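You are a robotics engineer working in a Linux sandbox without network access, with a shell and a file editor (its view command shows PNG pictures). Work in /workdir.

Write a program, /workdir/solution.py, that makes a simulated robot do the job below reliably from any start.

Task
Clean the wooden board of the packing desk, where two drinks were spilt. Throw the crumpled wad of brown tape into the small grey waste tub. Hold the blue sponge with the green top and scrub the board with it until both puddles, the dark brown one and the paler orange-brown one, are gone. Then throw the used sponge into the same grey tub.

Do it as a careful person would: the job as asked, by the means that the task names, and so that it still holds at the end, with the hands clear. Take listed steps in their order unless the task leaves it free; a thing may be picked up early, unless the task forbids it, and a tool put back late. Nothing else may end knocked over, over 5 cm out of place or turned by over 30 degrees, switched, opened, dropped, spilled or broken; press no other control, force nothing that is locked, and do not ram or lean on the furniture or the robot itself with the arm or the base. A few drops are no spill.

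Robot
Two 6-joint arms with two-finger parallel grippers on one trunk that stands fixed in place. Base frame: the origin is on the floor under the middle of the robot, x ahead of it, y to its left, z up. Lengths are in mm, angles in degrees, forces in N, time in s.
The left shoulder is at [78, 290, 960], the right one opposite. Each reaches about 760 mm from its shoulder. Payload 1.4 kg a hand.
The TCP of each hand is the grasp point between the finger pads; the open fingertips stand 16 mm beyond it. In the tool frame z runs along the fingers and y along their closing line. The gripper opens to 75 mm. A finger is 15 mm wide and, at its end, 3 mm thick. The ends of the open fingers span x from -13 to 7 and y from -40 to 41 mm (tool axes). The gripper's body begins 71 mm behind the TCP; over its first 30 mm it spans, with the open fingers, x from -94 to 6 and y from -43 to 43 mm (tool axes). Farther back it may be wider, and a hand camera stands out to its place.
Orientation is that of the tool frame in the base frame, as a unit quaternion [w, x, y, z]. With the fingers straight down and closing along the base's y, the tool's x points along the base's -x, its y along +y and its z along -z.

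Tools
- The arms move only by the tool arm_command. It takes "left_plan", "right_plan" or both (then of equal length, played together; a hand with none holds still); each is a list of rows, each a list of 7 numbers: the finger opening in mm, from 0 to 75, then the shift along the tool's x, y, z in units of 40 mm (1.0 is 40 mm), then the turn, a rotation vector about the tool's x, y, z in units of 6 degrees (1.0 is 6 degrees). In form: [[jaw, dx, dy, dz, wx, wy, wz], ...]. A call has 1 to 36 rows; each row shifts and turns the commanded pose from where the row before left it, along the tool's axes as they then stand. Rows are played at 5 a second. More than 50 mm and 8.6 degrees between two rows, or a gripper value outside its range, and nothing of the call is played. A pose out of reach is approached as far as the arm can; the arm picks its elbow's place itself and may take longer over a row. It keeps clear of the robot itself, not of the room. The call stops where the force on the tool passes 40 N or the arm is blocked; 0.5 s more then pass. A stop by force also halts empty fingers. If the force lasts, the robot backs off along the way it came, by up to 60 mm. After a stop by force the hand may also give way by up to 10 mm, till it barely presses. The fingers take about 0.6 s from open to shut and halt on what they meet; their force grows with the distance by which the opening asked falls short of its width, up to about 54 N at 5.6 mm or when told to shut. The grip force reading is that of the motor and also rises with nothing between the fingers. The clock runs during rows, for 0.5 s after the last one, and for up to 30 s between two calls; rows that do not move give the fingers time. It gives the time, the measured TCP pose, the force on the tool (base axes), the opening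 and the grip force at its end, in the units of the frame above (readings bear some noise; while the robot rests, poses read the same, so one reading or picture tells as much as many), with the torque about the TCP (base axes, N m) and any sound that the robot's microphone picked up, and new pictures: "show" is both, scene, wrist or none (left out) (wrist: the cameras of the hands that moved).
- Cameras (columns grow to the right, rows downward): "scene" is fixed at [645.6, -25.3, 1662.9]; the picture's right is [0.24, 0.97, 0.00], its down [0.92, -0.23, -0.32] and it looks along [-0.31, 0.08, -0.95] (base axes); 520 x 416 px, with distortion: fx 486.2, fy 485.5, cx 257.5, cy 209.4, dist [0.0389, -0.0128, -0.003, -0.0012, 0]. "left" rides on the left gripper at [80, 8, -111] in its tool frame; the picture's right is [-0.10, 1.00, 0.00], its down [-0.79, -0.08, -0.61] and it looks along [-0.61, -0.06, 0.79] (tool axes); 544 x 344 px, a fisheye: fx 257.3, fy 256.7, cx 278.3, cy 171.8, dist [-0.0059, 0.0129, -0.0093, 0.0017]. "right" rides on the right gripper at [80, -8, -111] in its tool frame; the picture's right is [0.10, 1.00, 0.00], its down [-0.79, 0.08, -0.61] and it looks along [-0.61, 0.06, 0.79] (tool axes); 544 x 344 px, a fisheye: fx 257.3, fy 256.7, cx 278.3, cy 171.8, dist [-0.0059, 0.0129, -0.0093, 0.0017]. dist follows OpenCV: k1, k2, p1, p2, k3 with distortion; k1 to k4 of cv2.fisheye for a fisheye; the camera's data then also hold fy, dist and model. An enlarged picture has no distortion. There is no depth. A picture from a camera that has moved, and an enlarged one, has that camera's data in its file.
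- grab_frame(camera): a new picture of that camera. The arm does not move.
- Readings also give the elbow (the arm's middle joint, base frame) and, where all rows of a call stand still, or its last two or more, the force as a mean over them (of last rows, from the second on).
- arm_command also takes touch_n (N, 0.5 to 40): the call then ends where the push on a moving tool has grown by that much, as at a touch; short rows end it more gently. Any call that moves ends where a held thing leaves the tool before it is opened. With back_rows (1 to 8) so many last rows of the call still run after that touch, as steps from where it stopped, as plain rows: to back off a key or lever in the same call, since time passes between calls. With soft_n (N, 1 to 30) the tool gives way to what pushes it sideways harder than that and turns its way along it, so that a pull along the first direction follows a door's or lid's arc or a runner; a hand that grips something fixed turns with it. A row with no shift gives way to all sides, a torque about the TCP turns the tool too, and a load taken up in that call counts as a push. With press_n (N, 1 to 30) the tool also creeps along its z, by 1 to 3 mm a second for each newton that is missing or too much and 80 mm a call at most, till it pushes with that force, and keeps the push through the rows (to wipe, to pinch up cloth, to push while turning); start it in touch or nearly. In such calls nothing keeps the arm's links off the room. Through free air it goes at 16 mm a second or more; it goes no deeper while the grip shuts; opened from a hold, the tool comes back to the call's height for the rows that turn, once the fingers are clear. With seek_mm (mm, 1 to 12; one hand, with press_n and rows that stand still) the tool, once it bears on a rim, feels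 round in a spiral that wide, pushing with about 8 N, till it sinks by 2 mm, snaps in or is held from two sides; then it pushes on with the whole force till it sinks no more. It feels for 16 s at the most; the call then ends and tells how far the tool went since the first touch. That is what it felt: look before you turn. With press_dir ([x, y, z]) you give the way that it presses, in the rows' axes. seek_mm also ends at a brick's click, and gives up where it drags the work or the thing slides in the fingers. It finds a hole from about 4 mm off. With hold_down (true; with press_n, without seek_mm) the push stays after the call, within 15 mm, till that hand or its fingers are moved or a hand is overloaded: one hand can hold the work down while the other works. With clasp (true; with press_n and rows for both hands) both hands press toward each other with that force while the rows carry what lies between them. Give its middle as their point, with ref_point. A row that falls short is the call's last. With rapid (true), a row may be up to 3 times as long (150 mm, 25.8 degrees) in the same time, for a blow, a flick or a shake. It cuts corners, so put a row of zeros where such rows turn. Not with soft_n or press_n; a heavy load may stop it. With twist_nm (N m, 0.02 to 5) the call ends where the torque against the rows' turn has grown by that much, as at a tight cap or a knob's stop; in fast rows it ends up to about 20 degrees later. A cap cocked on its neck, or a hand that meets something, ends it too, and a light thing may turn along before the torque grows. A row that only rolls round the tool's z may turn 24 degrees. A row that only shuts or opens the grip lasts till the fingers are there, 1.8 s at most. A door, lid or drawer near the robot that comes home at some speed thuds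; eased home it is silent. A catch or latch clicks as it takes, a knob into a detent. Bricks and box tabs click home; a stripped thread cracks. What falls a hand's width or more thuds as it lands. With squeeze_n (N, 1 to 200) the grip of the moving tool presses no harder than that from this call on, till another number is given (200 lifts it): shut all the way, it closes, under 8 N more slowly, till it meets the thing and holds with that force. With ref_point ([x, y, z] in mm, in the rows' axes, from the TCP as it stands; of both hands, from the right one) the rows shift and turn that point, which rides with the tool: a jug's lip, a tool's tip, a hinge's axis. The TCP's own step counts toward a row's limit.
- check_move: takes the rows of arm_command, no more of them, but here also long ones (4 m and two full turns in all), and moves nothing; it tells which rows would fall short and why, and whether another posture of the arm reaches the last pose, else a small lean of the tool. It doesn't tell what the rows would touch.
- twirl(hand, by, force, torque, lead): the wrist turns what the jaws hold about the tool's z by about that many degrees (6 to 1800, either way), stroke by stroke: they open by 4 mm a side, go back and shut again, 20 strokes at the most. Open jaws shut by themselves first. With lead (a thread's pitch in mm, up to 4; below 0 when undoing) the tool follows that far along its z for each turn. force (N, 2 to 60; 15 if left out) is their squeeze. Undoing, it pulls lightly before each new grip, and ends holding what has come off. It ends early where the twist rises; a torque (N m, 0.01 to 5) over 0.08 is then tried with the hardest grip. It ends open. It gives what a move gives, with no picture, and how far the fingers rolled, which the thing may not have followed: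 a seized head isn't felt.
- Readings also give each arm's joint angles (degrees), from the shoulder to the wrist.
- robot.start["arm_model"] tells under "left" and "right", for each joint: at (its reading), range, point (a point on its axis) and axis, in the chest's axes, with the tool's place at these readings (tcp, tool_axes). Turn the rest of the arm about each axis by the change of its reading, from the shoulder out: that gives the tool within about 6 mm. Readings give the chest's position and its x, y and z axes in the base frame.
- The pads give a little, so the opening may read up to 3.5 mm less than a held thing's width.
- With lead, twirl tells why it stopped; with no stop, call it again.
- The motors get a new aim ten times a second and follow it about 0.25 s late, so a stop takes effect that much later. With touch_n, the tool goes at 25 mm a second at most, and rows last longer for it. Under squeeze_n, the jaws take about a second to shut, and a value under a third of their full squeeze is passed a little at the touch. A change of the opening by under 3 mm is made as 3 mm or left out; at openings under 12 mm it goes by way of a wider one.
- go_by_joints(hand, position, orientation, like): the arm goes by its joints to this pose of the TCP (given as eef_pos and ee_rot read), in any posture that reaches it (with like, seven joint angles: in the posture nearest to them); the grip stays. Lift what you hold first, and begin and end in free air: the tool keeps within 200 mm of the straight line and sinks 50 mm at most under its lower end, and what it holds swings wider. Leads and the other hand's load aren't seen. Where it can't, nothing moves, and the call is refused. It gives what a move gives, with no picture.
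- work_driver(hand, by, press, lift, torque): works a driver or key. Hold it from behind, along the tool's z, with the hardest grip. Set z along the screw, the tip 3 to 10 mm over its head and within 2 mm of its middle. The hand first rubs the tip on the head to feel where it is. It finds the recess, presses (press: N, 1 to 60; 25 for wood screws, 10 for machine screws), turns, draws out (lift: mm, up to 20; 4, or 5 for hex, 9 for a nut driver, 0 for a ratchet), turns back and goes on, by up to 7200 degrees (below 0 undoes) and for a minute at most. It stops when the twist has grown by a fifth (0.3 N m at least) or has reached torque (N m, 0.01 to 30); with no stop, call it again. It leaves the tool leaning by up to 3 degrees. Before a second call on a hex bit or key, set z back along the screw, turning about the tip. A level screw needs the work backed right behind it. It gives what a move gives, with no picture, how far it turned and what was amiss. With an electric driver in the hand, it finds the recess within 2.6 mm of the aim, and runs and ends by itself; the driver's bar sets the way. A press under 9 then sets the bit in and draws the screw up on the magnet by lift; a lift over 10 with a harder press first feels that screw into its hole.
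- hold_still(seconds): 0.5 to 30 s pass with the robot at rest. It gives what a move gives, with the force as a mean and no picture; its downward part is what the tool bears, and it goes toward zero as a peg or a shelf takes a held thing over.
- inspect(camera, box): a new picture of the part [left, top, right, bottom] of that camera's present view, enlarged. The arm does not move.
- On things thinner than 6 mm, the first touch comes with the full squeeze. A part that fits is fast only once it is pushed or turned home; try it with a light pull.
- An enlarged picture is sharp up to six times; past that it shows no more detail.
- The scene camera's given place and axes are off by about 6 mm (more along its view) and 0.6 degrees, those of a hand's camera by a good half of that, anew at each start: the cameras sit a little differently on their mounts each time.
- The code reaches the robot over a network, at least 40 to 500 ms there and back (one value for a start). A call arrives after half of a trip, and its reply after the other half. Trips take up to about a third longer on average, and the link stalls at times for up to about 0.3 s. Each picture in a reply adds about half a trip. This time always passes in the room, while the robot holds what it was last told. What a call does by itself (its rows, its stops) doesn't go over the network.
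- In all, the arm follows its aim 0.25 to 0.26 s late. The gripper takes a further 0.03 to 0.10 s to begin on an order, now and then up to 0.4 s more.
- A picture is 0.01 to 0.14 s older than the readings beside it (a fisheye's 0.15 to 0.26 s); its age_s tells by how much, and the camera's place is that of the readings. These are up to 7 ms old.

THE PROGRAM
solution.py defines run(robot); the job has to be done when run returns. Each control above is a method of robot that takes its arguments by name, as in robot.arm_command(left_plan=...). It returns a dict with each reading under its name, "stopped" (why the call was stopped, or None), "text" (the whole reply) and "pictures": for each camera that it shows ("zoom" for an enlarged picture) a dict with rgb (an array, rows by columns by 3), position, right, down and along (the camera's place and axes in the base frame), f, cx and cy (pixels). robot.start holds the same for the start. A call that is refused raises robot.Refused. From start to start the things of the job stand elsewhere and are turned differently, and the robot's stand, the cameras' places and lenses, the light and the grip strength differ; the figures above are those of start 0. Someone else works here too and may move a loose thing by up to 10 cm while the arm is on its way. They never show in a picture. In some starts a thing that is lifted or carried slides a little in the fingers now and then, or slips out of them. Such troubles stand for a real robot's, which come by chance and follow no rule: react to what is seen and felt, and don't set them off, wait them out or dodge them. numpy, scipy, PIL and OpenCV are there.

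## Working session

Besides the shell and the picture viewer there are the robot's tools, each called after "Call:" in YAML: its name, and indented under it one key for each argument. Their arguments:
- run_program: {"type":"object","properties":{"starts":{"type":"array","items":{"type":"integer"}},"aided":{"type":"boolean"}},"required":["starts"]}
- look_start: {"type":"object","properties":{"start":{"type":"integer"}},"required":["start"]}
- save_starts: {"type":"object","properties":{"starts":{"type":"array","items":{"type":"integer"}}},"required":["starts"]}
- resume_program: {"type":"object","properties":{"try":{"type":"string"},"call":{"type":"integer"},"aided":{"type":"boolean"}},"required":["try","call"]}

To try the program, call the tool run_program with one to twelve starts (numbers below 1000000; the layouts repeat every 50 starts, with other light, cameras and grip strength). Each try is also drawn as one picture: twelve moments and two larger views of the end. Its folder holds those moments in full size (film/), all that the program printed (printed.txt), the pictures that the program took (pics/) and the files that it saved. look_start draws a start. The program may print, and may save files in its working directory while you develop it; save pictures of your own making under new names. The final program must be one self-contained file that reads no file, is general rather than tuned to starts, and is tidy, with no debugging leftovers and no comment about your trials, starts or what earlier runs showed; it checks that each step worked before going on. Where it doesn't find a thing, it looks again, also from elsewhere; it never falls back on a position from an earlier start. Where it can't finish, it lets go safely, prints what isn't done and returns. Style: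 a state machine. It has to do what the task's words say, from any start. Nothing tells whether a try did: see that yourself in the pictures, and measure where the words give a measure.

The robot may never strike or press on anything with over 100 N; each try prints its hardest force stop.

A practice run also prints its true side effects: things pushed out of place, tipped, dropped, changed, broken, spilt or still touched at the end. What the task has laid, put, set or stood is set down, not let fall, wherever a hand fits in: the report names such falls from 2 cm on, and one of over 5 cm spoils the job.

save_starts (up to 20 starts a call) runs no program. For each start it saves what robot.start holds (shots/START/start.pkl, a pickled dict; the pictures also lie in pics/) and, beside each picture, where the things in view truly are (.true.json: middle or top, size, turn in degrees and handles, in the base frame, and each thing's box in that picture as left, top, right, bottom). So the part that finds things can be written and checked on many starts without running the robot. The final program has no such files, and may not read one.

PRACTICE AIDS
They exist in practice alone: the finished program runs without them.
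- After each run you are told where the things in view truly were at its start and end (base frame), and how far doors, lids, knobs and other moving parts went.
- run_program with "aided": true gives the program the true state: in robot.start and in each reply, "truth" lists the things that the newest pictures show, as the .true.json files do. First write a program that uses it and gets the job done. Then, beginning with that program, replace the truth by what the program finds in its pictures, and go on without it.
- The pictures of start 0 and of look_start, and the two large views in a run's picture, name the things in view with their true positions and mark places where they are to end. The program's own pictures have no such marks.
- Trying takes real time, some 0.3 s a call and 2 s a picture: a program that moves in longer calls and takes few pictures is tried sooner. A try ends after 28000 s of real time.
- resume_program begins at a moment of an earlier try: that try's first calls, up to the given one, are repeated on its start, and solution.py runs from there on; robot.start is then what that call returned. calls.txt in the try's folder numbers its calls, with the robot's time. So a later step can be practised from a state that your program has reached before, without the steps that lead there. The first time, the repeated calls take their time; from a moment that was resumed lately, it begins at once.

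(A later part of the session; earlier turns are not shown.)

View /workdir/view/a.png

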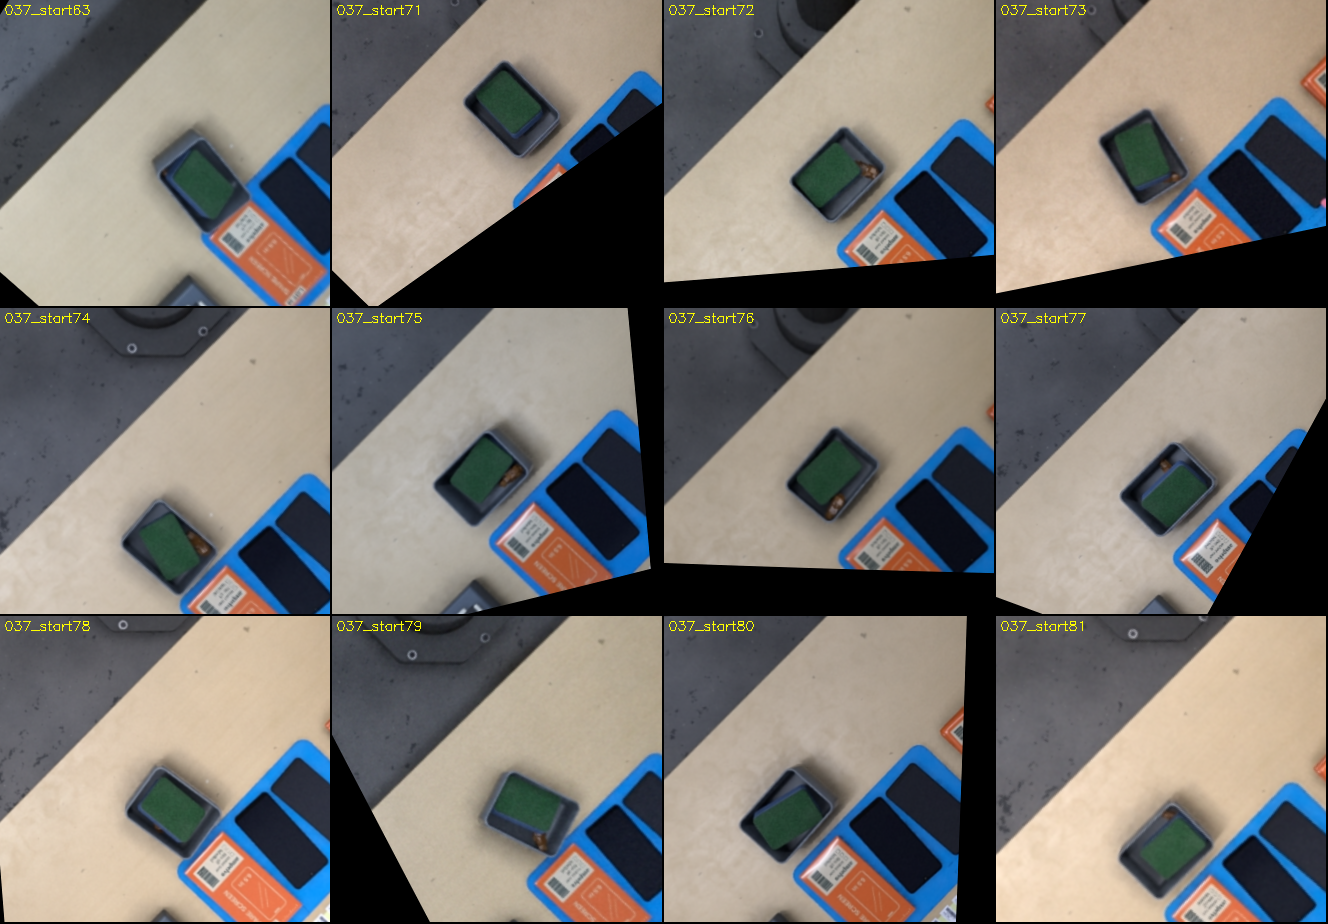

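```bash
cd /workdir; ls; ls runs | tail -30; wc -l src/*; cat src/1_head.py src/2_vision.py
```

```text
__pycache__
dev
pics
runs
shots
solution.py
src
start0
view
032_start60
032_start61
032_start8
033_start61
034_start58
034_start59
034_start60
034_start61
034_start62
034_start63
034_start64
034_start65
034_start66
034_start68
034_start69
034_start70
035_start61
036_start61
037_start63
037_start71
037_start72
037_start73
037_start74
037_start75
037_start76
037_start77
037_start78
037_start79
037_start80
037_start81
  147 src/1_head.py
  441 src/2_vision.py
  278 src/3_arm.py
  214 src/4_plan.py
  578 src/5_job.py
   42 src/9_debug.py
 1700 total
"""Clean the packing desk: bin the tape wad, scrub both puddles away, bin the sponge.

A state machine (see Job.run).  The scene camera finds the things and checks the
result of each step; the hand cameras guide the last centimetres.  Lengths are in
mm and angles in degrees, in the robot's base frame, unless a name says otherwise.
"""
from dataclasses import dataclass, replace
from itertools import product

import cv2
import numpy as np
from scipy.optimize import least_squares
from scipy.spatial.transform import Rotation

BOARD_Z = 750.0
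WORK_AREA = (200.0, 860.0, -380.0, 440.0)    # x and y limits of what the arms can reach
UP = np.array([0.0, 0.0, 1.0])


# --------------------------------------------------------------------------- geometry

def unit(angle):
    return np.array([np.cos(np.radians(angle)), np.sin(np.radians(angle))])


def bearing(vector):
    return float(np.degrees(np.arctan2(vector[1], vector[0])))


def wrap(angle, period=360.0):
    return (angle + period / 2) % period - period / 2


def at(xy, z):
    return np.array([xy[0], xy[1], z], float)


FINGERS_DOWN = np.diag([-1.0, 1.0, -1.0])


@dataclass
class Pose:
    """Fingers down, leaning forward by tilt, rolled about the forward line, facing heading."""
    position: np.ndarray
    heading: float
    tilt: float
    roll: float = 0.0

    @classmethod
    def of(cls, position, axes):
        pitch, roll, heading = Rotation.from_matrix(axes @ FINGERS_DOWN).as_euler("yxz", degrees=True)
        return cls(np.array(position, float), heading, -pitch, roll)

    @property
    def angles(self):
        return np.array([self.heading, self.tilt, self.roll], float)

    @property
    def axes(self):
        lean = Rotation.from_euler("yxz", [-self.tilt, self.roll, self.heading], degrees=True)
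        return lean.as_matrix() @ FINGERS_DOWN

    @property
    def xy(self):
        return self.position[:2]

    @property
    def z(self):
        return self.position[2]

    def at_height(self, z):
        return replace(self, position=at(self.xy, z))

    def over(self, xy):
        return replace(self, position=at(xy, self.z))

    def shifted(self, offset):
        return replace(self, position=self.position + offset)

    def toward(self, other, share):
        return Pose(self.position + share * (other.position - self.position),
                    *(self.angles + share * (other.angles - self.angles)))

    def carry(self, tool_points):
        """Points of the tool frame in the base frame."""
        return self.position + tool_points @ self.axes.T

    def in_tool(self, points):
        return (points - self.position) @ self.axes


@dataclass
class Box:
    """A thing that stands on the board, as an upright box with rounded corners."""
    xy: np.ndarray
    yaw: float              # of the long side
    length: float
    width: float
    height: float
    corner: float
    profile: tuple = ((0, 0), (1, 0))     # (share of the height, inset of the outline there)
    foot: float = BOARD_Z

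    @property
    def middle(self):
        return at(self.xy, self.foot + self.height / 2)

    @property
    def top(self):
        return self.foot + self.height

    @property
    def axes(self):
        return np.array([unit(self.yaw), unit(self.yaw + 90)])

    def shifted(self, offset):
        return replace(self, xy=self.xy + offset[:2], foot=self.foot + offset[2])

    def surface(self):
        """Points whose hull is the thing."""
        angles = np.radians([quarter + a for quarter in (0, 90, 180, 270) for a in (1, 30, 60, 89)])
        outward = np.column_stack([np.cos(angles), np.sin(angles)])
        inner = np.sign(outward) * (np.array([self.length, self.width]) / 2 - self.corner)
        return np.vstack([
            np.column_stack([self.xy + (inner + (self.corner - inset) * outward) @ self.axes,
                             np.full(len(angles), self.foot + share * self.height)])
            for share, inset in self.profile])

    def outline_distance(self, points):
        """Signed distance to the outline as seen from above; negative inside."""
        local = np.abs((np.asarray(points)[..., :2] - self.xy) @ self.axes.T)
        beyond = local - (np.array([self.length, self.width]) / 2 - self.corner)
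        return (np.linalg.norm(np.maximum(beyond, 0), axis=-1)
                + np.minimum(beyond.max(axis=-1), 0) - self.corner)

    def distance(self, points):
        side = self.outline_distance(points)
        above = np.asarray(points)[..., 2] - self.top
        return (np.hypot(np.maximum(side, 0), np.maximum(above, 0))
                + np.minimum(np.maximum(side, above), 0))


TUB = Box(np.zeros(2), 0.0, 130.0, 100.0, 60.0, 14.0, ((0, 5), (1, 0)))
SPONGE = Box(np.zeros(2), 0.0, 90.0, 60.0, 32.0, 8.0)
GREEN_LAYER = replace(SPONGE, height=8.0, foot=SPONGE.top - 8.0)
TIPPED_SPONGE = replace(SPONGE, width=SPONGE.height, height=SPONGE.width, corner=3.0)
WAD = Box(np.zeros(2), 0.0, 50.0, 26.0, 20.0, 12.0, ((0, 10), (0.5, 0), (1, 10)))


# ----------------------------------------------------------------------------- vision

PALE_WOOD = np.array([0.07, 0.11, 5.1])     # logarithms of red/green, green/blue and green


def fisheye_radius(picture, angle):
    return angle * np.polyval([*picture["dist"][3::-1], 1.0], angle ** 2)


def project(picture, points):
    """Columns and rows at which a picture shows these points."""
    offset = np.asarray(points, float) - picture["position"]
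    x, y, z = (offset @ np.asarray(picture[axis]) for axis in ("right", "down", "along"))
    if picture.get("model") == "fisheye":
        radius = np.hypot(x, y) + 1e-9
        scale = fisheye_radius(picture, np.minimum(np.arctan2(radius, z), 1.5)) / radius
        u, v = x * scale, y * scale
    else:
        u, v = x / np.maximum(z, 1e-3), y / np.maximum(z, 1e-3)
        if picture.get("dist") is not None:
            k1, k2, p1, p2, k3 = picture["dist"]
            r2 = np.minimum(u * u + v * v, 1.5)
            scale = np.polyval([k3, k2, k1, 1.0], r2)
            u, v = (u * scale + 2 * p1 * u * v + p2 * (r2 + 2 * u * u),
                    v * scale + 2 * p2 * u * v + p1 * (r2 + 2 * v * v))
    return picture["cx"] + picture["f"] * u, picture["cy"] + picture.get("fy", picture["f"]) * v


def around(xy, reach):
    return xy[0] - reach, xy[0] + reach, xy[1] - reach, xy[1] + reach


def hull_distance(corners, points):
    """Signed distance of points in a plane to the hull of the corners; negative inside."""
    hull = corners[cv2.convexHull(corners.astype("f4"), returnPoints=False).ravel()]
    normals = (np.roll(hull, -1, axis=0) - hull)[:, ::-1] * [1, -1]
    normals /= np.linalg.norm(normals, axis=1, keepdims=True) + 1e-9
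    return (points @ normals.T - (hull * normals).sum(axis=1)).max(axis=1)


@dataclass
class Fit:
    box: Box
    misfit: float       # mean distance between the outline that was seen and the box's
    upright: np.ndarray     # the direction in which the box is seen to stand

    @property
    def lean(self):
        return float(np.degrees(np.arccos(min(1.0, self.upright[2]))))


class View:
    """A grid of sight lines from one camera, with colours told relative to the wood's."""
    HEIGHT_PLAY = 0.0       # how far the board's height and slope, as seen, may be off
    LEAN_PLAY = 0.0

    def __init__(self, picture, rays, rgb, seen, cell):
        self.camera = np.asarray(picture["position"], float)
        self.rays, self.rgb, self.seen, self.cell = rays, rgb, seen, cell
        log = np.log(rgb + 4)
        colour = np.dstack([log[..., 0] - log[..., 1], log[..., 1] - log[..., 2], log[..., 1]])
        self.wood_colour = self._wood_colour(colour, picture.get("wood_colour"))
        self.red, self.yellow, self.light = np.moveaxis(colour - self.wood_colour, 2, 0)
        self.glare = rgb[..., 0] > 250
        warmth = self.red + self.yellow
        self.brown = np.where(seen, warmth + 0.3 * np.minimum(self.light, 0), 0)
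        self.wood = seen & (self.light > -0.9) & (np.abs(self.red) < 0.13) & (
            (np.abs(warmth) < 0.2) | self.glare & (warmth < 0))
        self.green = (seen & (self.yellow - self.red > 0.1) & (self.red < -0.2) & (self.yellow > -0.22)
                      & (self.light < -0.1))
        self.tape = seen & (self.red > 0.12)
        self.blue = seen & (self.red < -0.25) & (self.yellow < -0.35)
        self.grey = (seen & (warmth + 0.15 * self.light < -0.22) & ~self.glare
                     & (self.red > -0.45) & (self.yellow > -0.55))

    def _wood_colour(self, colour, known):
        """The commonest light colour below the camera, near the one that this camera showed before."""
        wood, play = (PALE_WOOD, 0.3) if known is None else (known, 0.09)
        samples = colour[self.seen & (self.rays[..., 2] < -0.1) & (self.rgb[..., 0] < 250) & (colour[..., 2] > 4.1)]
        for radius in (play, 0.07, 0.05):
            near = samples[np.linalg.norm(samples[:, :2] - wood[:2], axis=1) < radius]
            if len(near) > 50:
                wood = np.median(near[near[:, 2] > np.percentile(near[:, 2], 80) - 0.35], axis=0)
        return wood

    def _morph(self, mask, operation, size):
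        n = 2 * max(1, round(size / self.cell / 2)) + 1
        disc = cv2.getStructuringElement(cv2.MORPH_ELLIPSE, (n, n))
        return cv2.morphologyEx(mask.astype("u1"), operation, disc) > 0

    def opened(self, mask, size):
        return self._morph(mask, cv2.MORPH_OPEN, size)

    def closed(self, mask, size):
        return self._morph(mask, cv2.MORPH_CLOSE, size)

    def grown(self, mask, margin):
        return self._morph(mask, cv2.MORPH_DILATE, 2 * margin)

    @staticmethod
    def filled(mask):
        outlines = cv2.findContours(mask.astype("u1"), cv2.RETR_EXTERNAL, cv2.CHAIN_APPROX_NONE)[0]
        return cv2.drawContours(np.zeros(mask.shape, "u1"), outlines, -1, 1, cv2.FILLED) > 0

    def _polygon(self, cells):
        corners = cv2.convexHull(np.round(cells[:, ::-1]).astype("i4"))
        return cv2.fillConvexPoly(np.zeros(self.seen.shape, "u1"), corners, 1) > 0

    def hull(self, mask):
        return self._polygon(np.argwhere(mask))

    def silhouette(self, points):
        return self._polygon(self.cells_of(points))

    def patches(self, mask, least_area):
        """The mask's connected patches, largest first."""
        _, labels, stats, _ = cv2.connectedComponentsWithStats(mask.astype("u1"))
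        areas = stats[1:, cv2.CC_STAT_AREA] * self.cell ** 2
        return [labels == k + 1 for k in np.argsort(-areas) if areas[k] >= least_area]

    def meets(self, rays, z):
        """Where these sight lines pass the height z."""
        falls = np.minimum(rays[..., 2:], -0.02)
        return self.camera[:2] + rays[..., :2] * (z - self.camera[2]) / falls

    def outline(self, patch, hidden):
        """The sight lines along a patch's edge, but for where something may hide more of it."""
        known = cv2.erode((self.seen & ~hidden).astype("u1"), np.ones((7, 7), "u1"), borderValue=0)
        patch = self.filled(patch)
        inner = cv2.erode(patch.astype("u1"), cv2.getStructuringElement(cv2.MORPH_CROSS, (3, 3)))
        return self.rays[patch & (inner == 0) & (known > 0)]

    def fit(self, rays, guesses):
        """Move a box, from the best of these guesses, until the sight lines graze it."""
        if len(rays) < 20:
            return None
        rays = rays[::max(1, len(rays) // 150)]
        sight = rays.mean(axis=0) / np.linalg.norm(rays.mean(axis=0))
        plane = np.linalg.svd(sight[None])[2][1:].T
        distance = np.linalg.norm(guesses[0].middle - self.camera)

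        def flat(directions):
            return distance * (directions @ plane) / np.maximum(directions @ sight, 0.05)[:, None]

        def turn(p):
            return Rotation.from_euler("zxy", [p[2], *(self.LEAN_PLAY * p[4:])], degrees=True)

        def misses(p, guess, surface):
            middle = guess.middle + [p[0], p[1], self.HEIGHT_PLAY * p[3]]
            return hull_distance(flat(turn(p).apply(surface) + middle - self.camera), targets) + self.cell / 2

        def errors(p, guess, surface):
            """Edges well outside the box hardly count: they may be those of other things."""
            miss = misses(p, guess, surface) / 1.5
            miss = np.where(miss > 0, miss / np.hypot(1, miss / 2), np.arcsinh(miss))
            return np.append(6 * miss / np.sqrt(len(rays)), p / [25, 25, 12, 1, 1, 1])

        targets = flat(rays)
        shapes = [(guess, guess.surface() - guess.middle) for guess in guesses]
        results = [least_squares(errors, np.zeros(6), args=shape, max_nfev=40, x_scale=[5, 5, 5, 1, 1, 1])
                   for shape in shapes]
        best = int(np.argmin([result.cost for result in results]))
        p, guess = results[best].x, guesses[best]
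        box = replace(guess, xy=guess.xy + p[:2], yaw=guess.yaw + p[2], foot=guess.foot + self.HEIGHT_PLAY * p[3])
        return Fit(box, float(np.minimum(np.abs(misses(p, *shapes[best])), 10).mean()), turn(p).apply(UP))

    def fit_patch(self, patch, shape, hidden, turns=(0, 45, 90, 135)):
        """The shape fitted to a patch; None if too little of the patch's edge is in sight."""
        rays = self.outline(patch, hidden)
        if len(rays) * self.cell < 0.8 * (shape.length + shape.width):
            return None
        xy = self.meets(self.rays[patch].mean(axis=0), shape.middle[2])
        return self.fit(rays, [replace(shape, xy=xy, yaw=shape.yaw + turn) for turn in turns])


def best_fit(fits, tolerance):
    return min((fit for fit in fits if fit and fit.misfit < tolerance), key=lambda fit: fit.misfit, default=None)


def green_layer_of(sponge):
    return replace(GREEN_LAYER, xy=sponge.xy, yaw=sponge.yaw, foot=sponge.top - GREEN_LAYER.height)


def sponge_under(layer):
    return replace(SPONGE, xy=layer.xy, yaw=layer.yaw, foot=layer.top - SPONGE.height)


@dataclass
class Patch:
    """A brown patch on the board."""
    points: np.ndarray
    area: float
    strength: float

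    @property
    def xy(self):
        return self.points.mean(axis=0)

    @property
    def axes(self):
        """Its narrow and its long direction, as columns."""
        return np.linalg.eigh(np.cov(self.points.T))[1]

    @property
    def width(self):
        return np.ptp(self.points @ self.axes[:, 0])


class Map(View):
    """A picture from well above, laid flat on the board."""

    def __init__(self, picture, area=WORK_AREA, cell=1.5):
        self.area, self.origin = area, np.array([area[0], area[2]], float)
        x, y = np.meshgrid(np.arange(area[0], area[1], cell), np.arange(area[2], area[3], cell),
                           indexing="ij")
        self.xy = np.dstack([x, y])
        places = np.dstack([x, y, np.full_like(x, BOARD_Z)])
        u, v = project(picture, places)
        rows, columns = picture["rgb"].shape[:2]
        seen = (u > 1) & (u < columns - 2) & (v > 1) & (v < rows - 2)
        self.rough = picture.get("model") == "fisheye"      # a hand camera's place is less sure
        if self.rough:
            seen &= np.hypot(u - picture["cx"], v - picture["cy"]) < picture["f"]
        rgb = cv2.remap(cv2.GaussianBlur(picture["rgb"].astype("f4"), (0, 0), 0.6),
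                        u.astype("f4"), v.astype("f4"), cv2.INTER_LINEAR)
        rays = places - picture["position"]
        super().__init__(picture, rays / np.linalg.norm(rays, axis=2, keepdims=True), rgb, seen, cell)
        self.board = self._board()

    def _board(self):
        """The convex outline of the wood, and so of the board with all that stands on it."""
        patches = self.patches(self.opened(self.wood, 14), 1500)
        if not patches:
            return np.zeros_like(self.seen)
        return self.hull(np.any([p for p in patches if p.sum() > 0.2 * patches[0].sum()], axis=0))

    def cells_of(self, points):
        return (self.meets(points - self.camera, BOARD_Z) - self.origin) / self.cell

    def sample(self, layer, places):
        cells = np.round((np.asarray(places)[..., :2] - self.origin) / self.cell).astype(int)
        cells = np.clip(cells, 0, np.array(layer.shape[:2]) - 1)
        return layer[cells[..., 0], cells[..., 1]]

    def depth_in(self, mask):
        """For each cell, how far inside the mask it lies."""
        padded = np.pad(mask.astype("u1"), 1)
        return cv2.distanceTransform(padded, cv2.DIST_L2, 5)[1:-1, 1:-1] * self.cell

    def room(self, ignored=None):
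        """For each cell, how far the bare wood reaches around it."""
        free = self.wood & (self.brown < 0.1)
        if ignored:
            free |= self.grown(self.silhouette(ignored.surface()), 12)
        return self.depth_in(self.closed(free, 4))

    def shows_all_of(self, box):
        depths = self.depth_in(self.seen)[self.silhouette(box.surface())]
        return len(depths) > 0 and depths.min() > 3

    def find_tub(self):
        grey = self.board & self.grey
        lit = self.opened(grey & (self.light > -0.9), 20)
        grey &= (self.light > -1.5) | self.grown(lit, 25)
        patches = [patch for patch in self.patches(self.opened(self.closed(grey, 4), 20), 10000)
                   if lit[patch].mean() > 0.1]
        fits = [self.fit_patch(patch, TUB, ~self.board) for patch in patches[:4]]
        fit = best_fit([fit for fit in fits if fit and self.shows_all_of(fit.box)], 4.2)
        return fit and fit.box

    def find_sponge(self):
        """The sponge, found by its green layer."""
        patches = self.patches(self.opened(self.closed(self.green, 4), 8), 2500)
        fit = best_fit([self.fit_patch(patch, GREEN_LAYER, ~self.seen) for patch in patches[:4]], 5.0)
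        return fit and sponge_under(fit.box)

    def find_tipped_sponge(self):
        """The sponge if it lies on its side, with the yaw at which the blue is left of the green."""
        for patch in self.patches(self.opened(self.closed(self.green | self.blue, 6), 10), 2000):
            green, blue = self.xy[patch & self.green], self.xy[patch & self.blue]
            if min(len(green), len(blue)) > 0.1 * patch.sum():
                fit = best_fit([self.fit_patch(patch, TIPPED_SPONGE, ~self.seen)], 3.0)
                if fit:
                    side = (blue.mean(axis=0) - green.mean(axis=0)) @ fit.box.axes[1]
                    return replace(fit.box, yaw=fit.box.yaw + 180 * (side < 0))
        return None

    def packaging(self):
        """The red-orange cartons and pouches, with their labels."""
        orange = self.seen & (self.red > 0.33) & (self.red > self.yellow + 0.04)
        hulls = [self.hull(patch) for patch in self.patches(self.closed(orange, 8), 700)]
        return np.any(hulls + [np.zeros_like(orange)], axis=0)

    def against_wood(self, layer, reach=35):
        """A layer less the level that it has on the clean wood nearby."""
        weight = self.opened(self.wood & (np.abs(self.brown) < 0.15), 8).astype("f4")

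        def blur(values):
            return cv2.GaussianBlur(values.astype("f4"), (0, 0), reach / self.cell)

        for _ in range(3):
            difference = layer - blur(layer * weight) / (blur(weight) + 1e-3)
            spread = np.median(np.abs(difference[weight > 0])) if weight.any() else 0
            weight = weight * (np.abs(difference) < 0.01 + 5 * spread)
        return difference

    def brown_patches(self):
        """Brown patches with wood around them: the puddles and the wad."""
        brown, light = self.against_wood(self.brown), self.against_wood(self.light)
        usable = (self.seen & self.grown(self.board, 6) & (light > -1.7)
                  & ~self.grown(self.packaging(), 8))
        tinted = usable & (brown > 0.075) & (self.red > -0.02)
        glint = usable & ((light > 0.11) | (light > -0.08) & (brown < -0.08)) & self.grown(tinted, 20)
        mask = self.closed(tinted, 4) | self.closed(glint | tinted & self.grown(glint, 12), 12)
        found = []
        for patch in self.patches(self.opened(self.filled(mask), 6), 150):
            ring = self.grown(patch, 14) & ~self.grown(patch, 5) & self.seen
            coloured = patch & tinted
            if (self.wood[ring].mean() > 0.35 and coloured.sum() > 0.08 * patch.sum()
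                    and np.median((self.red - self.yellow)[coloured]) < 0.08):
                found.append(Patch(self.xy[patch], patch.sum() * self.cell ** 2,
                                   float(np.percentile(brown[coloured], 90))))
        return found

    def wad_among(self, patches):
        for patch in patches:
            if patch.strength > 0.33 and 350 < patch.area < 1700 and patch.width < 42:
                xy = self.meets(at(patch.xy, BOARD_Z) - self.camera, WAD.middle[2])
                return replace(WAD, xy=xy, yaw=bearing(patch.axes[:, 1]))
        return None

    def tub_has_moved(self, tub, before, arm=None):
        """Whether wood shows where the tub stood, or the tub where wood was."""
        place = self.silhouette(tub.surface())
        left = place & self.wood & ~before.wood
        taken = before.wood & self.grey & ~self.wood & self.grown(place, 40) & ~place
        if arm is not None:
            in_the_way = self.grown(self.silhouette(arm), 25)
            white = self.glare | (self.light > -0.1) & (self.brown < -0.06)
            left &= ~(in_the_way & white)       # the white forearm looks like bright wood
            taken &= ~in_the_way
        return bool(self.patches(self.opened(left | taken, 6), 300))

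    def shows_in_tub(self, tub, colour, least_area):
        """Whether a patch of this colour lies within the tub's rim."""
        place = self.silhouette(tub.surface())
        return any(place[patch].mean() > 0.93
                   for patch in self.patches(self.opened(colour, 4), least_area))

    def held_sponge_shift(self, whole, layer, reach=45):
        """From where the held sponge and its green layer are thought to be to where they are seen.

        The hand hides much of it, so this is the least shift that covers the green and spares the wood.
        """
        def overlap(seen, shape):
            padded = np.pad(self.opened(seen, 3), reach).astype("f4")
            return cv2.matchTemplate(padded, shape.astype("f4"), cv2.TM_CCORR)

        shifts = self.cell * (np.moveaxis(np.indices((2 * reach + 1,) * 2), 0, 2) - reach)
        score = self.cell ** 2 * (overlap(self.green, self.grown(self.silhouette(layer), 2))
                                  - 0.5 * overlap(self.wood, self.depth_in(self.silhouette(whole)) > 8))
        best = np.argmax(score - 0.5 * (shifts ** 2).sum(axis=2))
        return shifts.reshape(-1, 2)[best] * (self.camera[2] - layer[:, 2].mean()) / (self.camera[2] - BOARD_Z)

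    def footprint(self, points, margin):
        return self.grown(self.silhouette(np.column_stack([points, np.full(len(points), BOARD_Z)])), margin)

    def tint(self):
        return cv2.GaussianBlur(self.against_wood(self.brown, 60).astype("f4"), (0, 0), 1.5 / self.cell)

    def flecks(self, contrast):
        """Small spots that are darker or lighter than what is around them, as wet ones are."""
        light = cv2.GaussianBlur(self.rgb[..., 1], (0, 0), 1.0)
        level = cv2.medianBlur(light.round().astype("u1"), 25)
        return np.abs(light - level) > contrast * level

    def residue(self, puddle, before, tub):
        """The places in and around a puddle that are still stained or wet; None if it is not in plain view."""
        bare = self.wood | (self.brown > 0)
        place, behind_tub = self.footprint(puddle, 3), self.grown(self.silhouette(tub.surface()), 8)
        if bare[place].mean() < 0.8 or (bare | behind_tub)[place].mean() < 0.98:
            return None
        figure = before.wood & ~self.footprint(puddle, 5) & ~self.grown(before.tint() > 0.07, 5)
        tint = self.tint() - np.where(figure, np.maximum(before.tint(), 0), 0)
        zone = self.footprint(puddle, 55) & (self.depth_in(self.filled(bare)) > 5)
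        zone &= ~self.grown(self.packaging(), 8)
        grain = 1.5 * np.median(np.abs(tint[zone]))
        patches = self.patches(zone & (tint > np.clip(4 * grain, 0.022, 0.04)), 12)
        patches += self.patches(zone & self.flecks(0.04) & ~(figure & self.grown(before.flecks(0.025), 2)), 42)
        self.dbg = tint, zone, grain  # dbg
        return self.xy[np.any(patches, axis=0)] if patches else np.empty((0, 2))


class CloseUp(View):
    """A hand camera's picture of what is near the fingers."""
    HEIGHT_PLAY = 10.0
    LEAN_PLAY = 4.0

    def __init__(self, picture, in_the_way):
        self.picture = picture
        rows, columns = np.indices(picture["rgb"].shape[:2])
        x, y = (columns - picture["cx"]) / picture["f"], (rows - picture["cy"]) / picture["fy"]
        radius = np.hypot(x, y) + 1e-9
        table = np.linspace(0, 1.5, 300)
        angle = np.interp(radius, fisheye_radius(picture, table), table)
        rays = (np.dstack([x * np.sin(angle) / radius, y * np.sin(angle) / radius, np.cos(angle)])
                @ np.array([picture["right"], picture["down"], picture["along"]]))
        rgb = cv2.GaussianBlur(picture["rgb"].astype("f4"), (0, 0), 1.0)
        super().__init__(picture, rays, rgb, radius < 1.0, 0.6)
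        self.hidden = self.grown(np.any([self.silhouette(part) for part in in_the_way], axis=0), 1.5)

    def cells_of(self, points):
        return np.column_stack(project(self.picture, points)[::-1])

    def _patches_at(self, mask, box, reach, least_area):
        zone = self.grown(self.silhouette(box.surface()), reach / 2)
        mask = self.opened(self.closed(mask & ~self.hidden, 3), 3)
        return [patch for patch in self.patches(mask, least_area) if zone[patch].any()]

    def find_wad(self, expected, reach):
        """The brown patch of the wad's size that lies nearest to where it is expected."""
        found = []
        for patch in self._patches_at(self.tape, expected, reach, 100):
            places = self.meets(self.rays[patch], expected.middle[2])
            wad = replace(expected, xy=self.meets(self.rays[patch].mean(axis=0), expected.middle[2]),
                          yaw=bearing(Patch(places, 0, 0).axes[:, 1]))
            size = patch.sum() / self.silhouette(wad.surface()).sum()
            if 0.3 < size < 1.8 and np.linalg.norm(wad.xy - expected.xy) < reach:
                found.append(wad)
        return min(found, key=lambda wad: np.linalg.norm(wad.xy - expected.xy), default=None)

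    def find_sponge(self, expected, reach):
        layer = green_layer_of(expected)
        fits = [self.fit_patch(patch, layer, self.hidden, (0, -20, 20))
                for patch in self._patches_at(self.green, layer, reach, 200)]
        self.fits = fits  # dbg
        fit = best_fit([fit for fit in fits if fit and fit.lean < 12
                        and np.linalg.norm(fit.box.middle - layer.middle) < reach], 1.5)
        return fit and replace(fit, box=sponge_under(fit.box))
```

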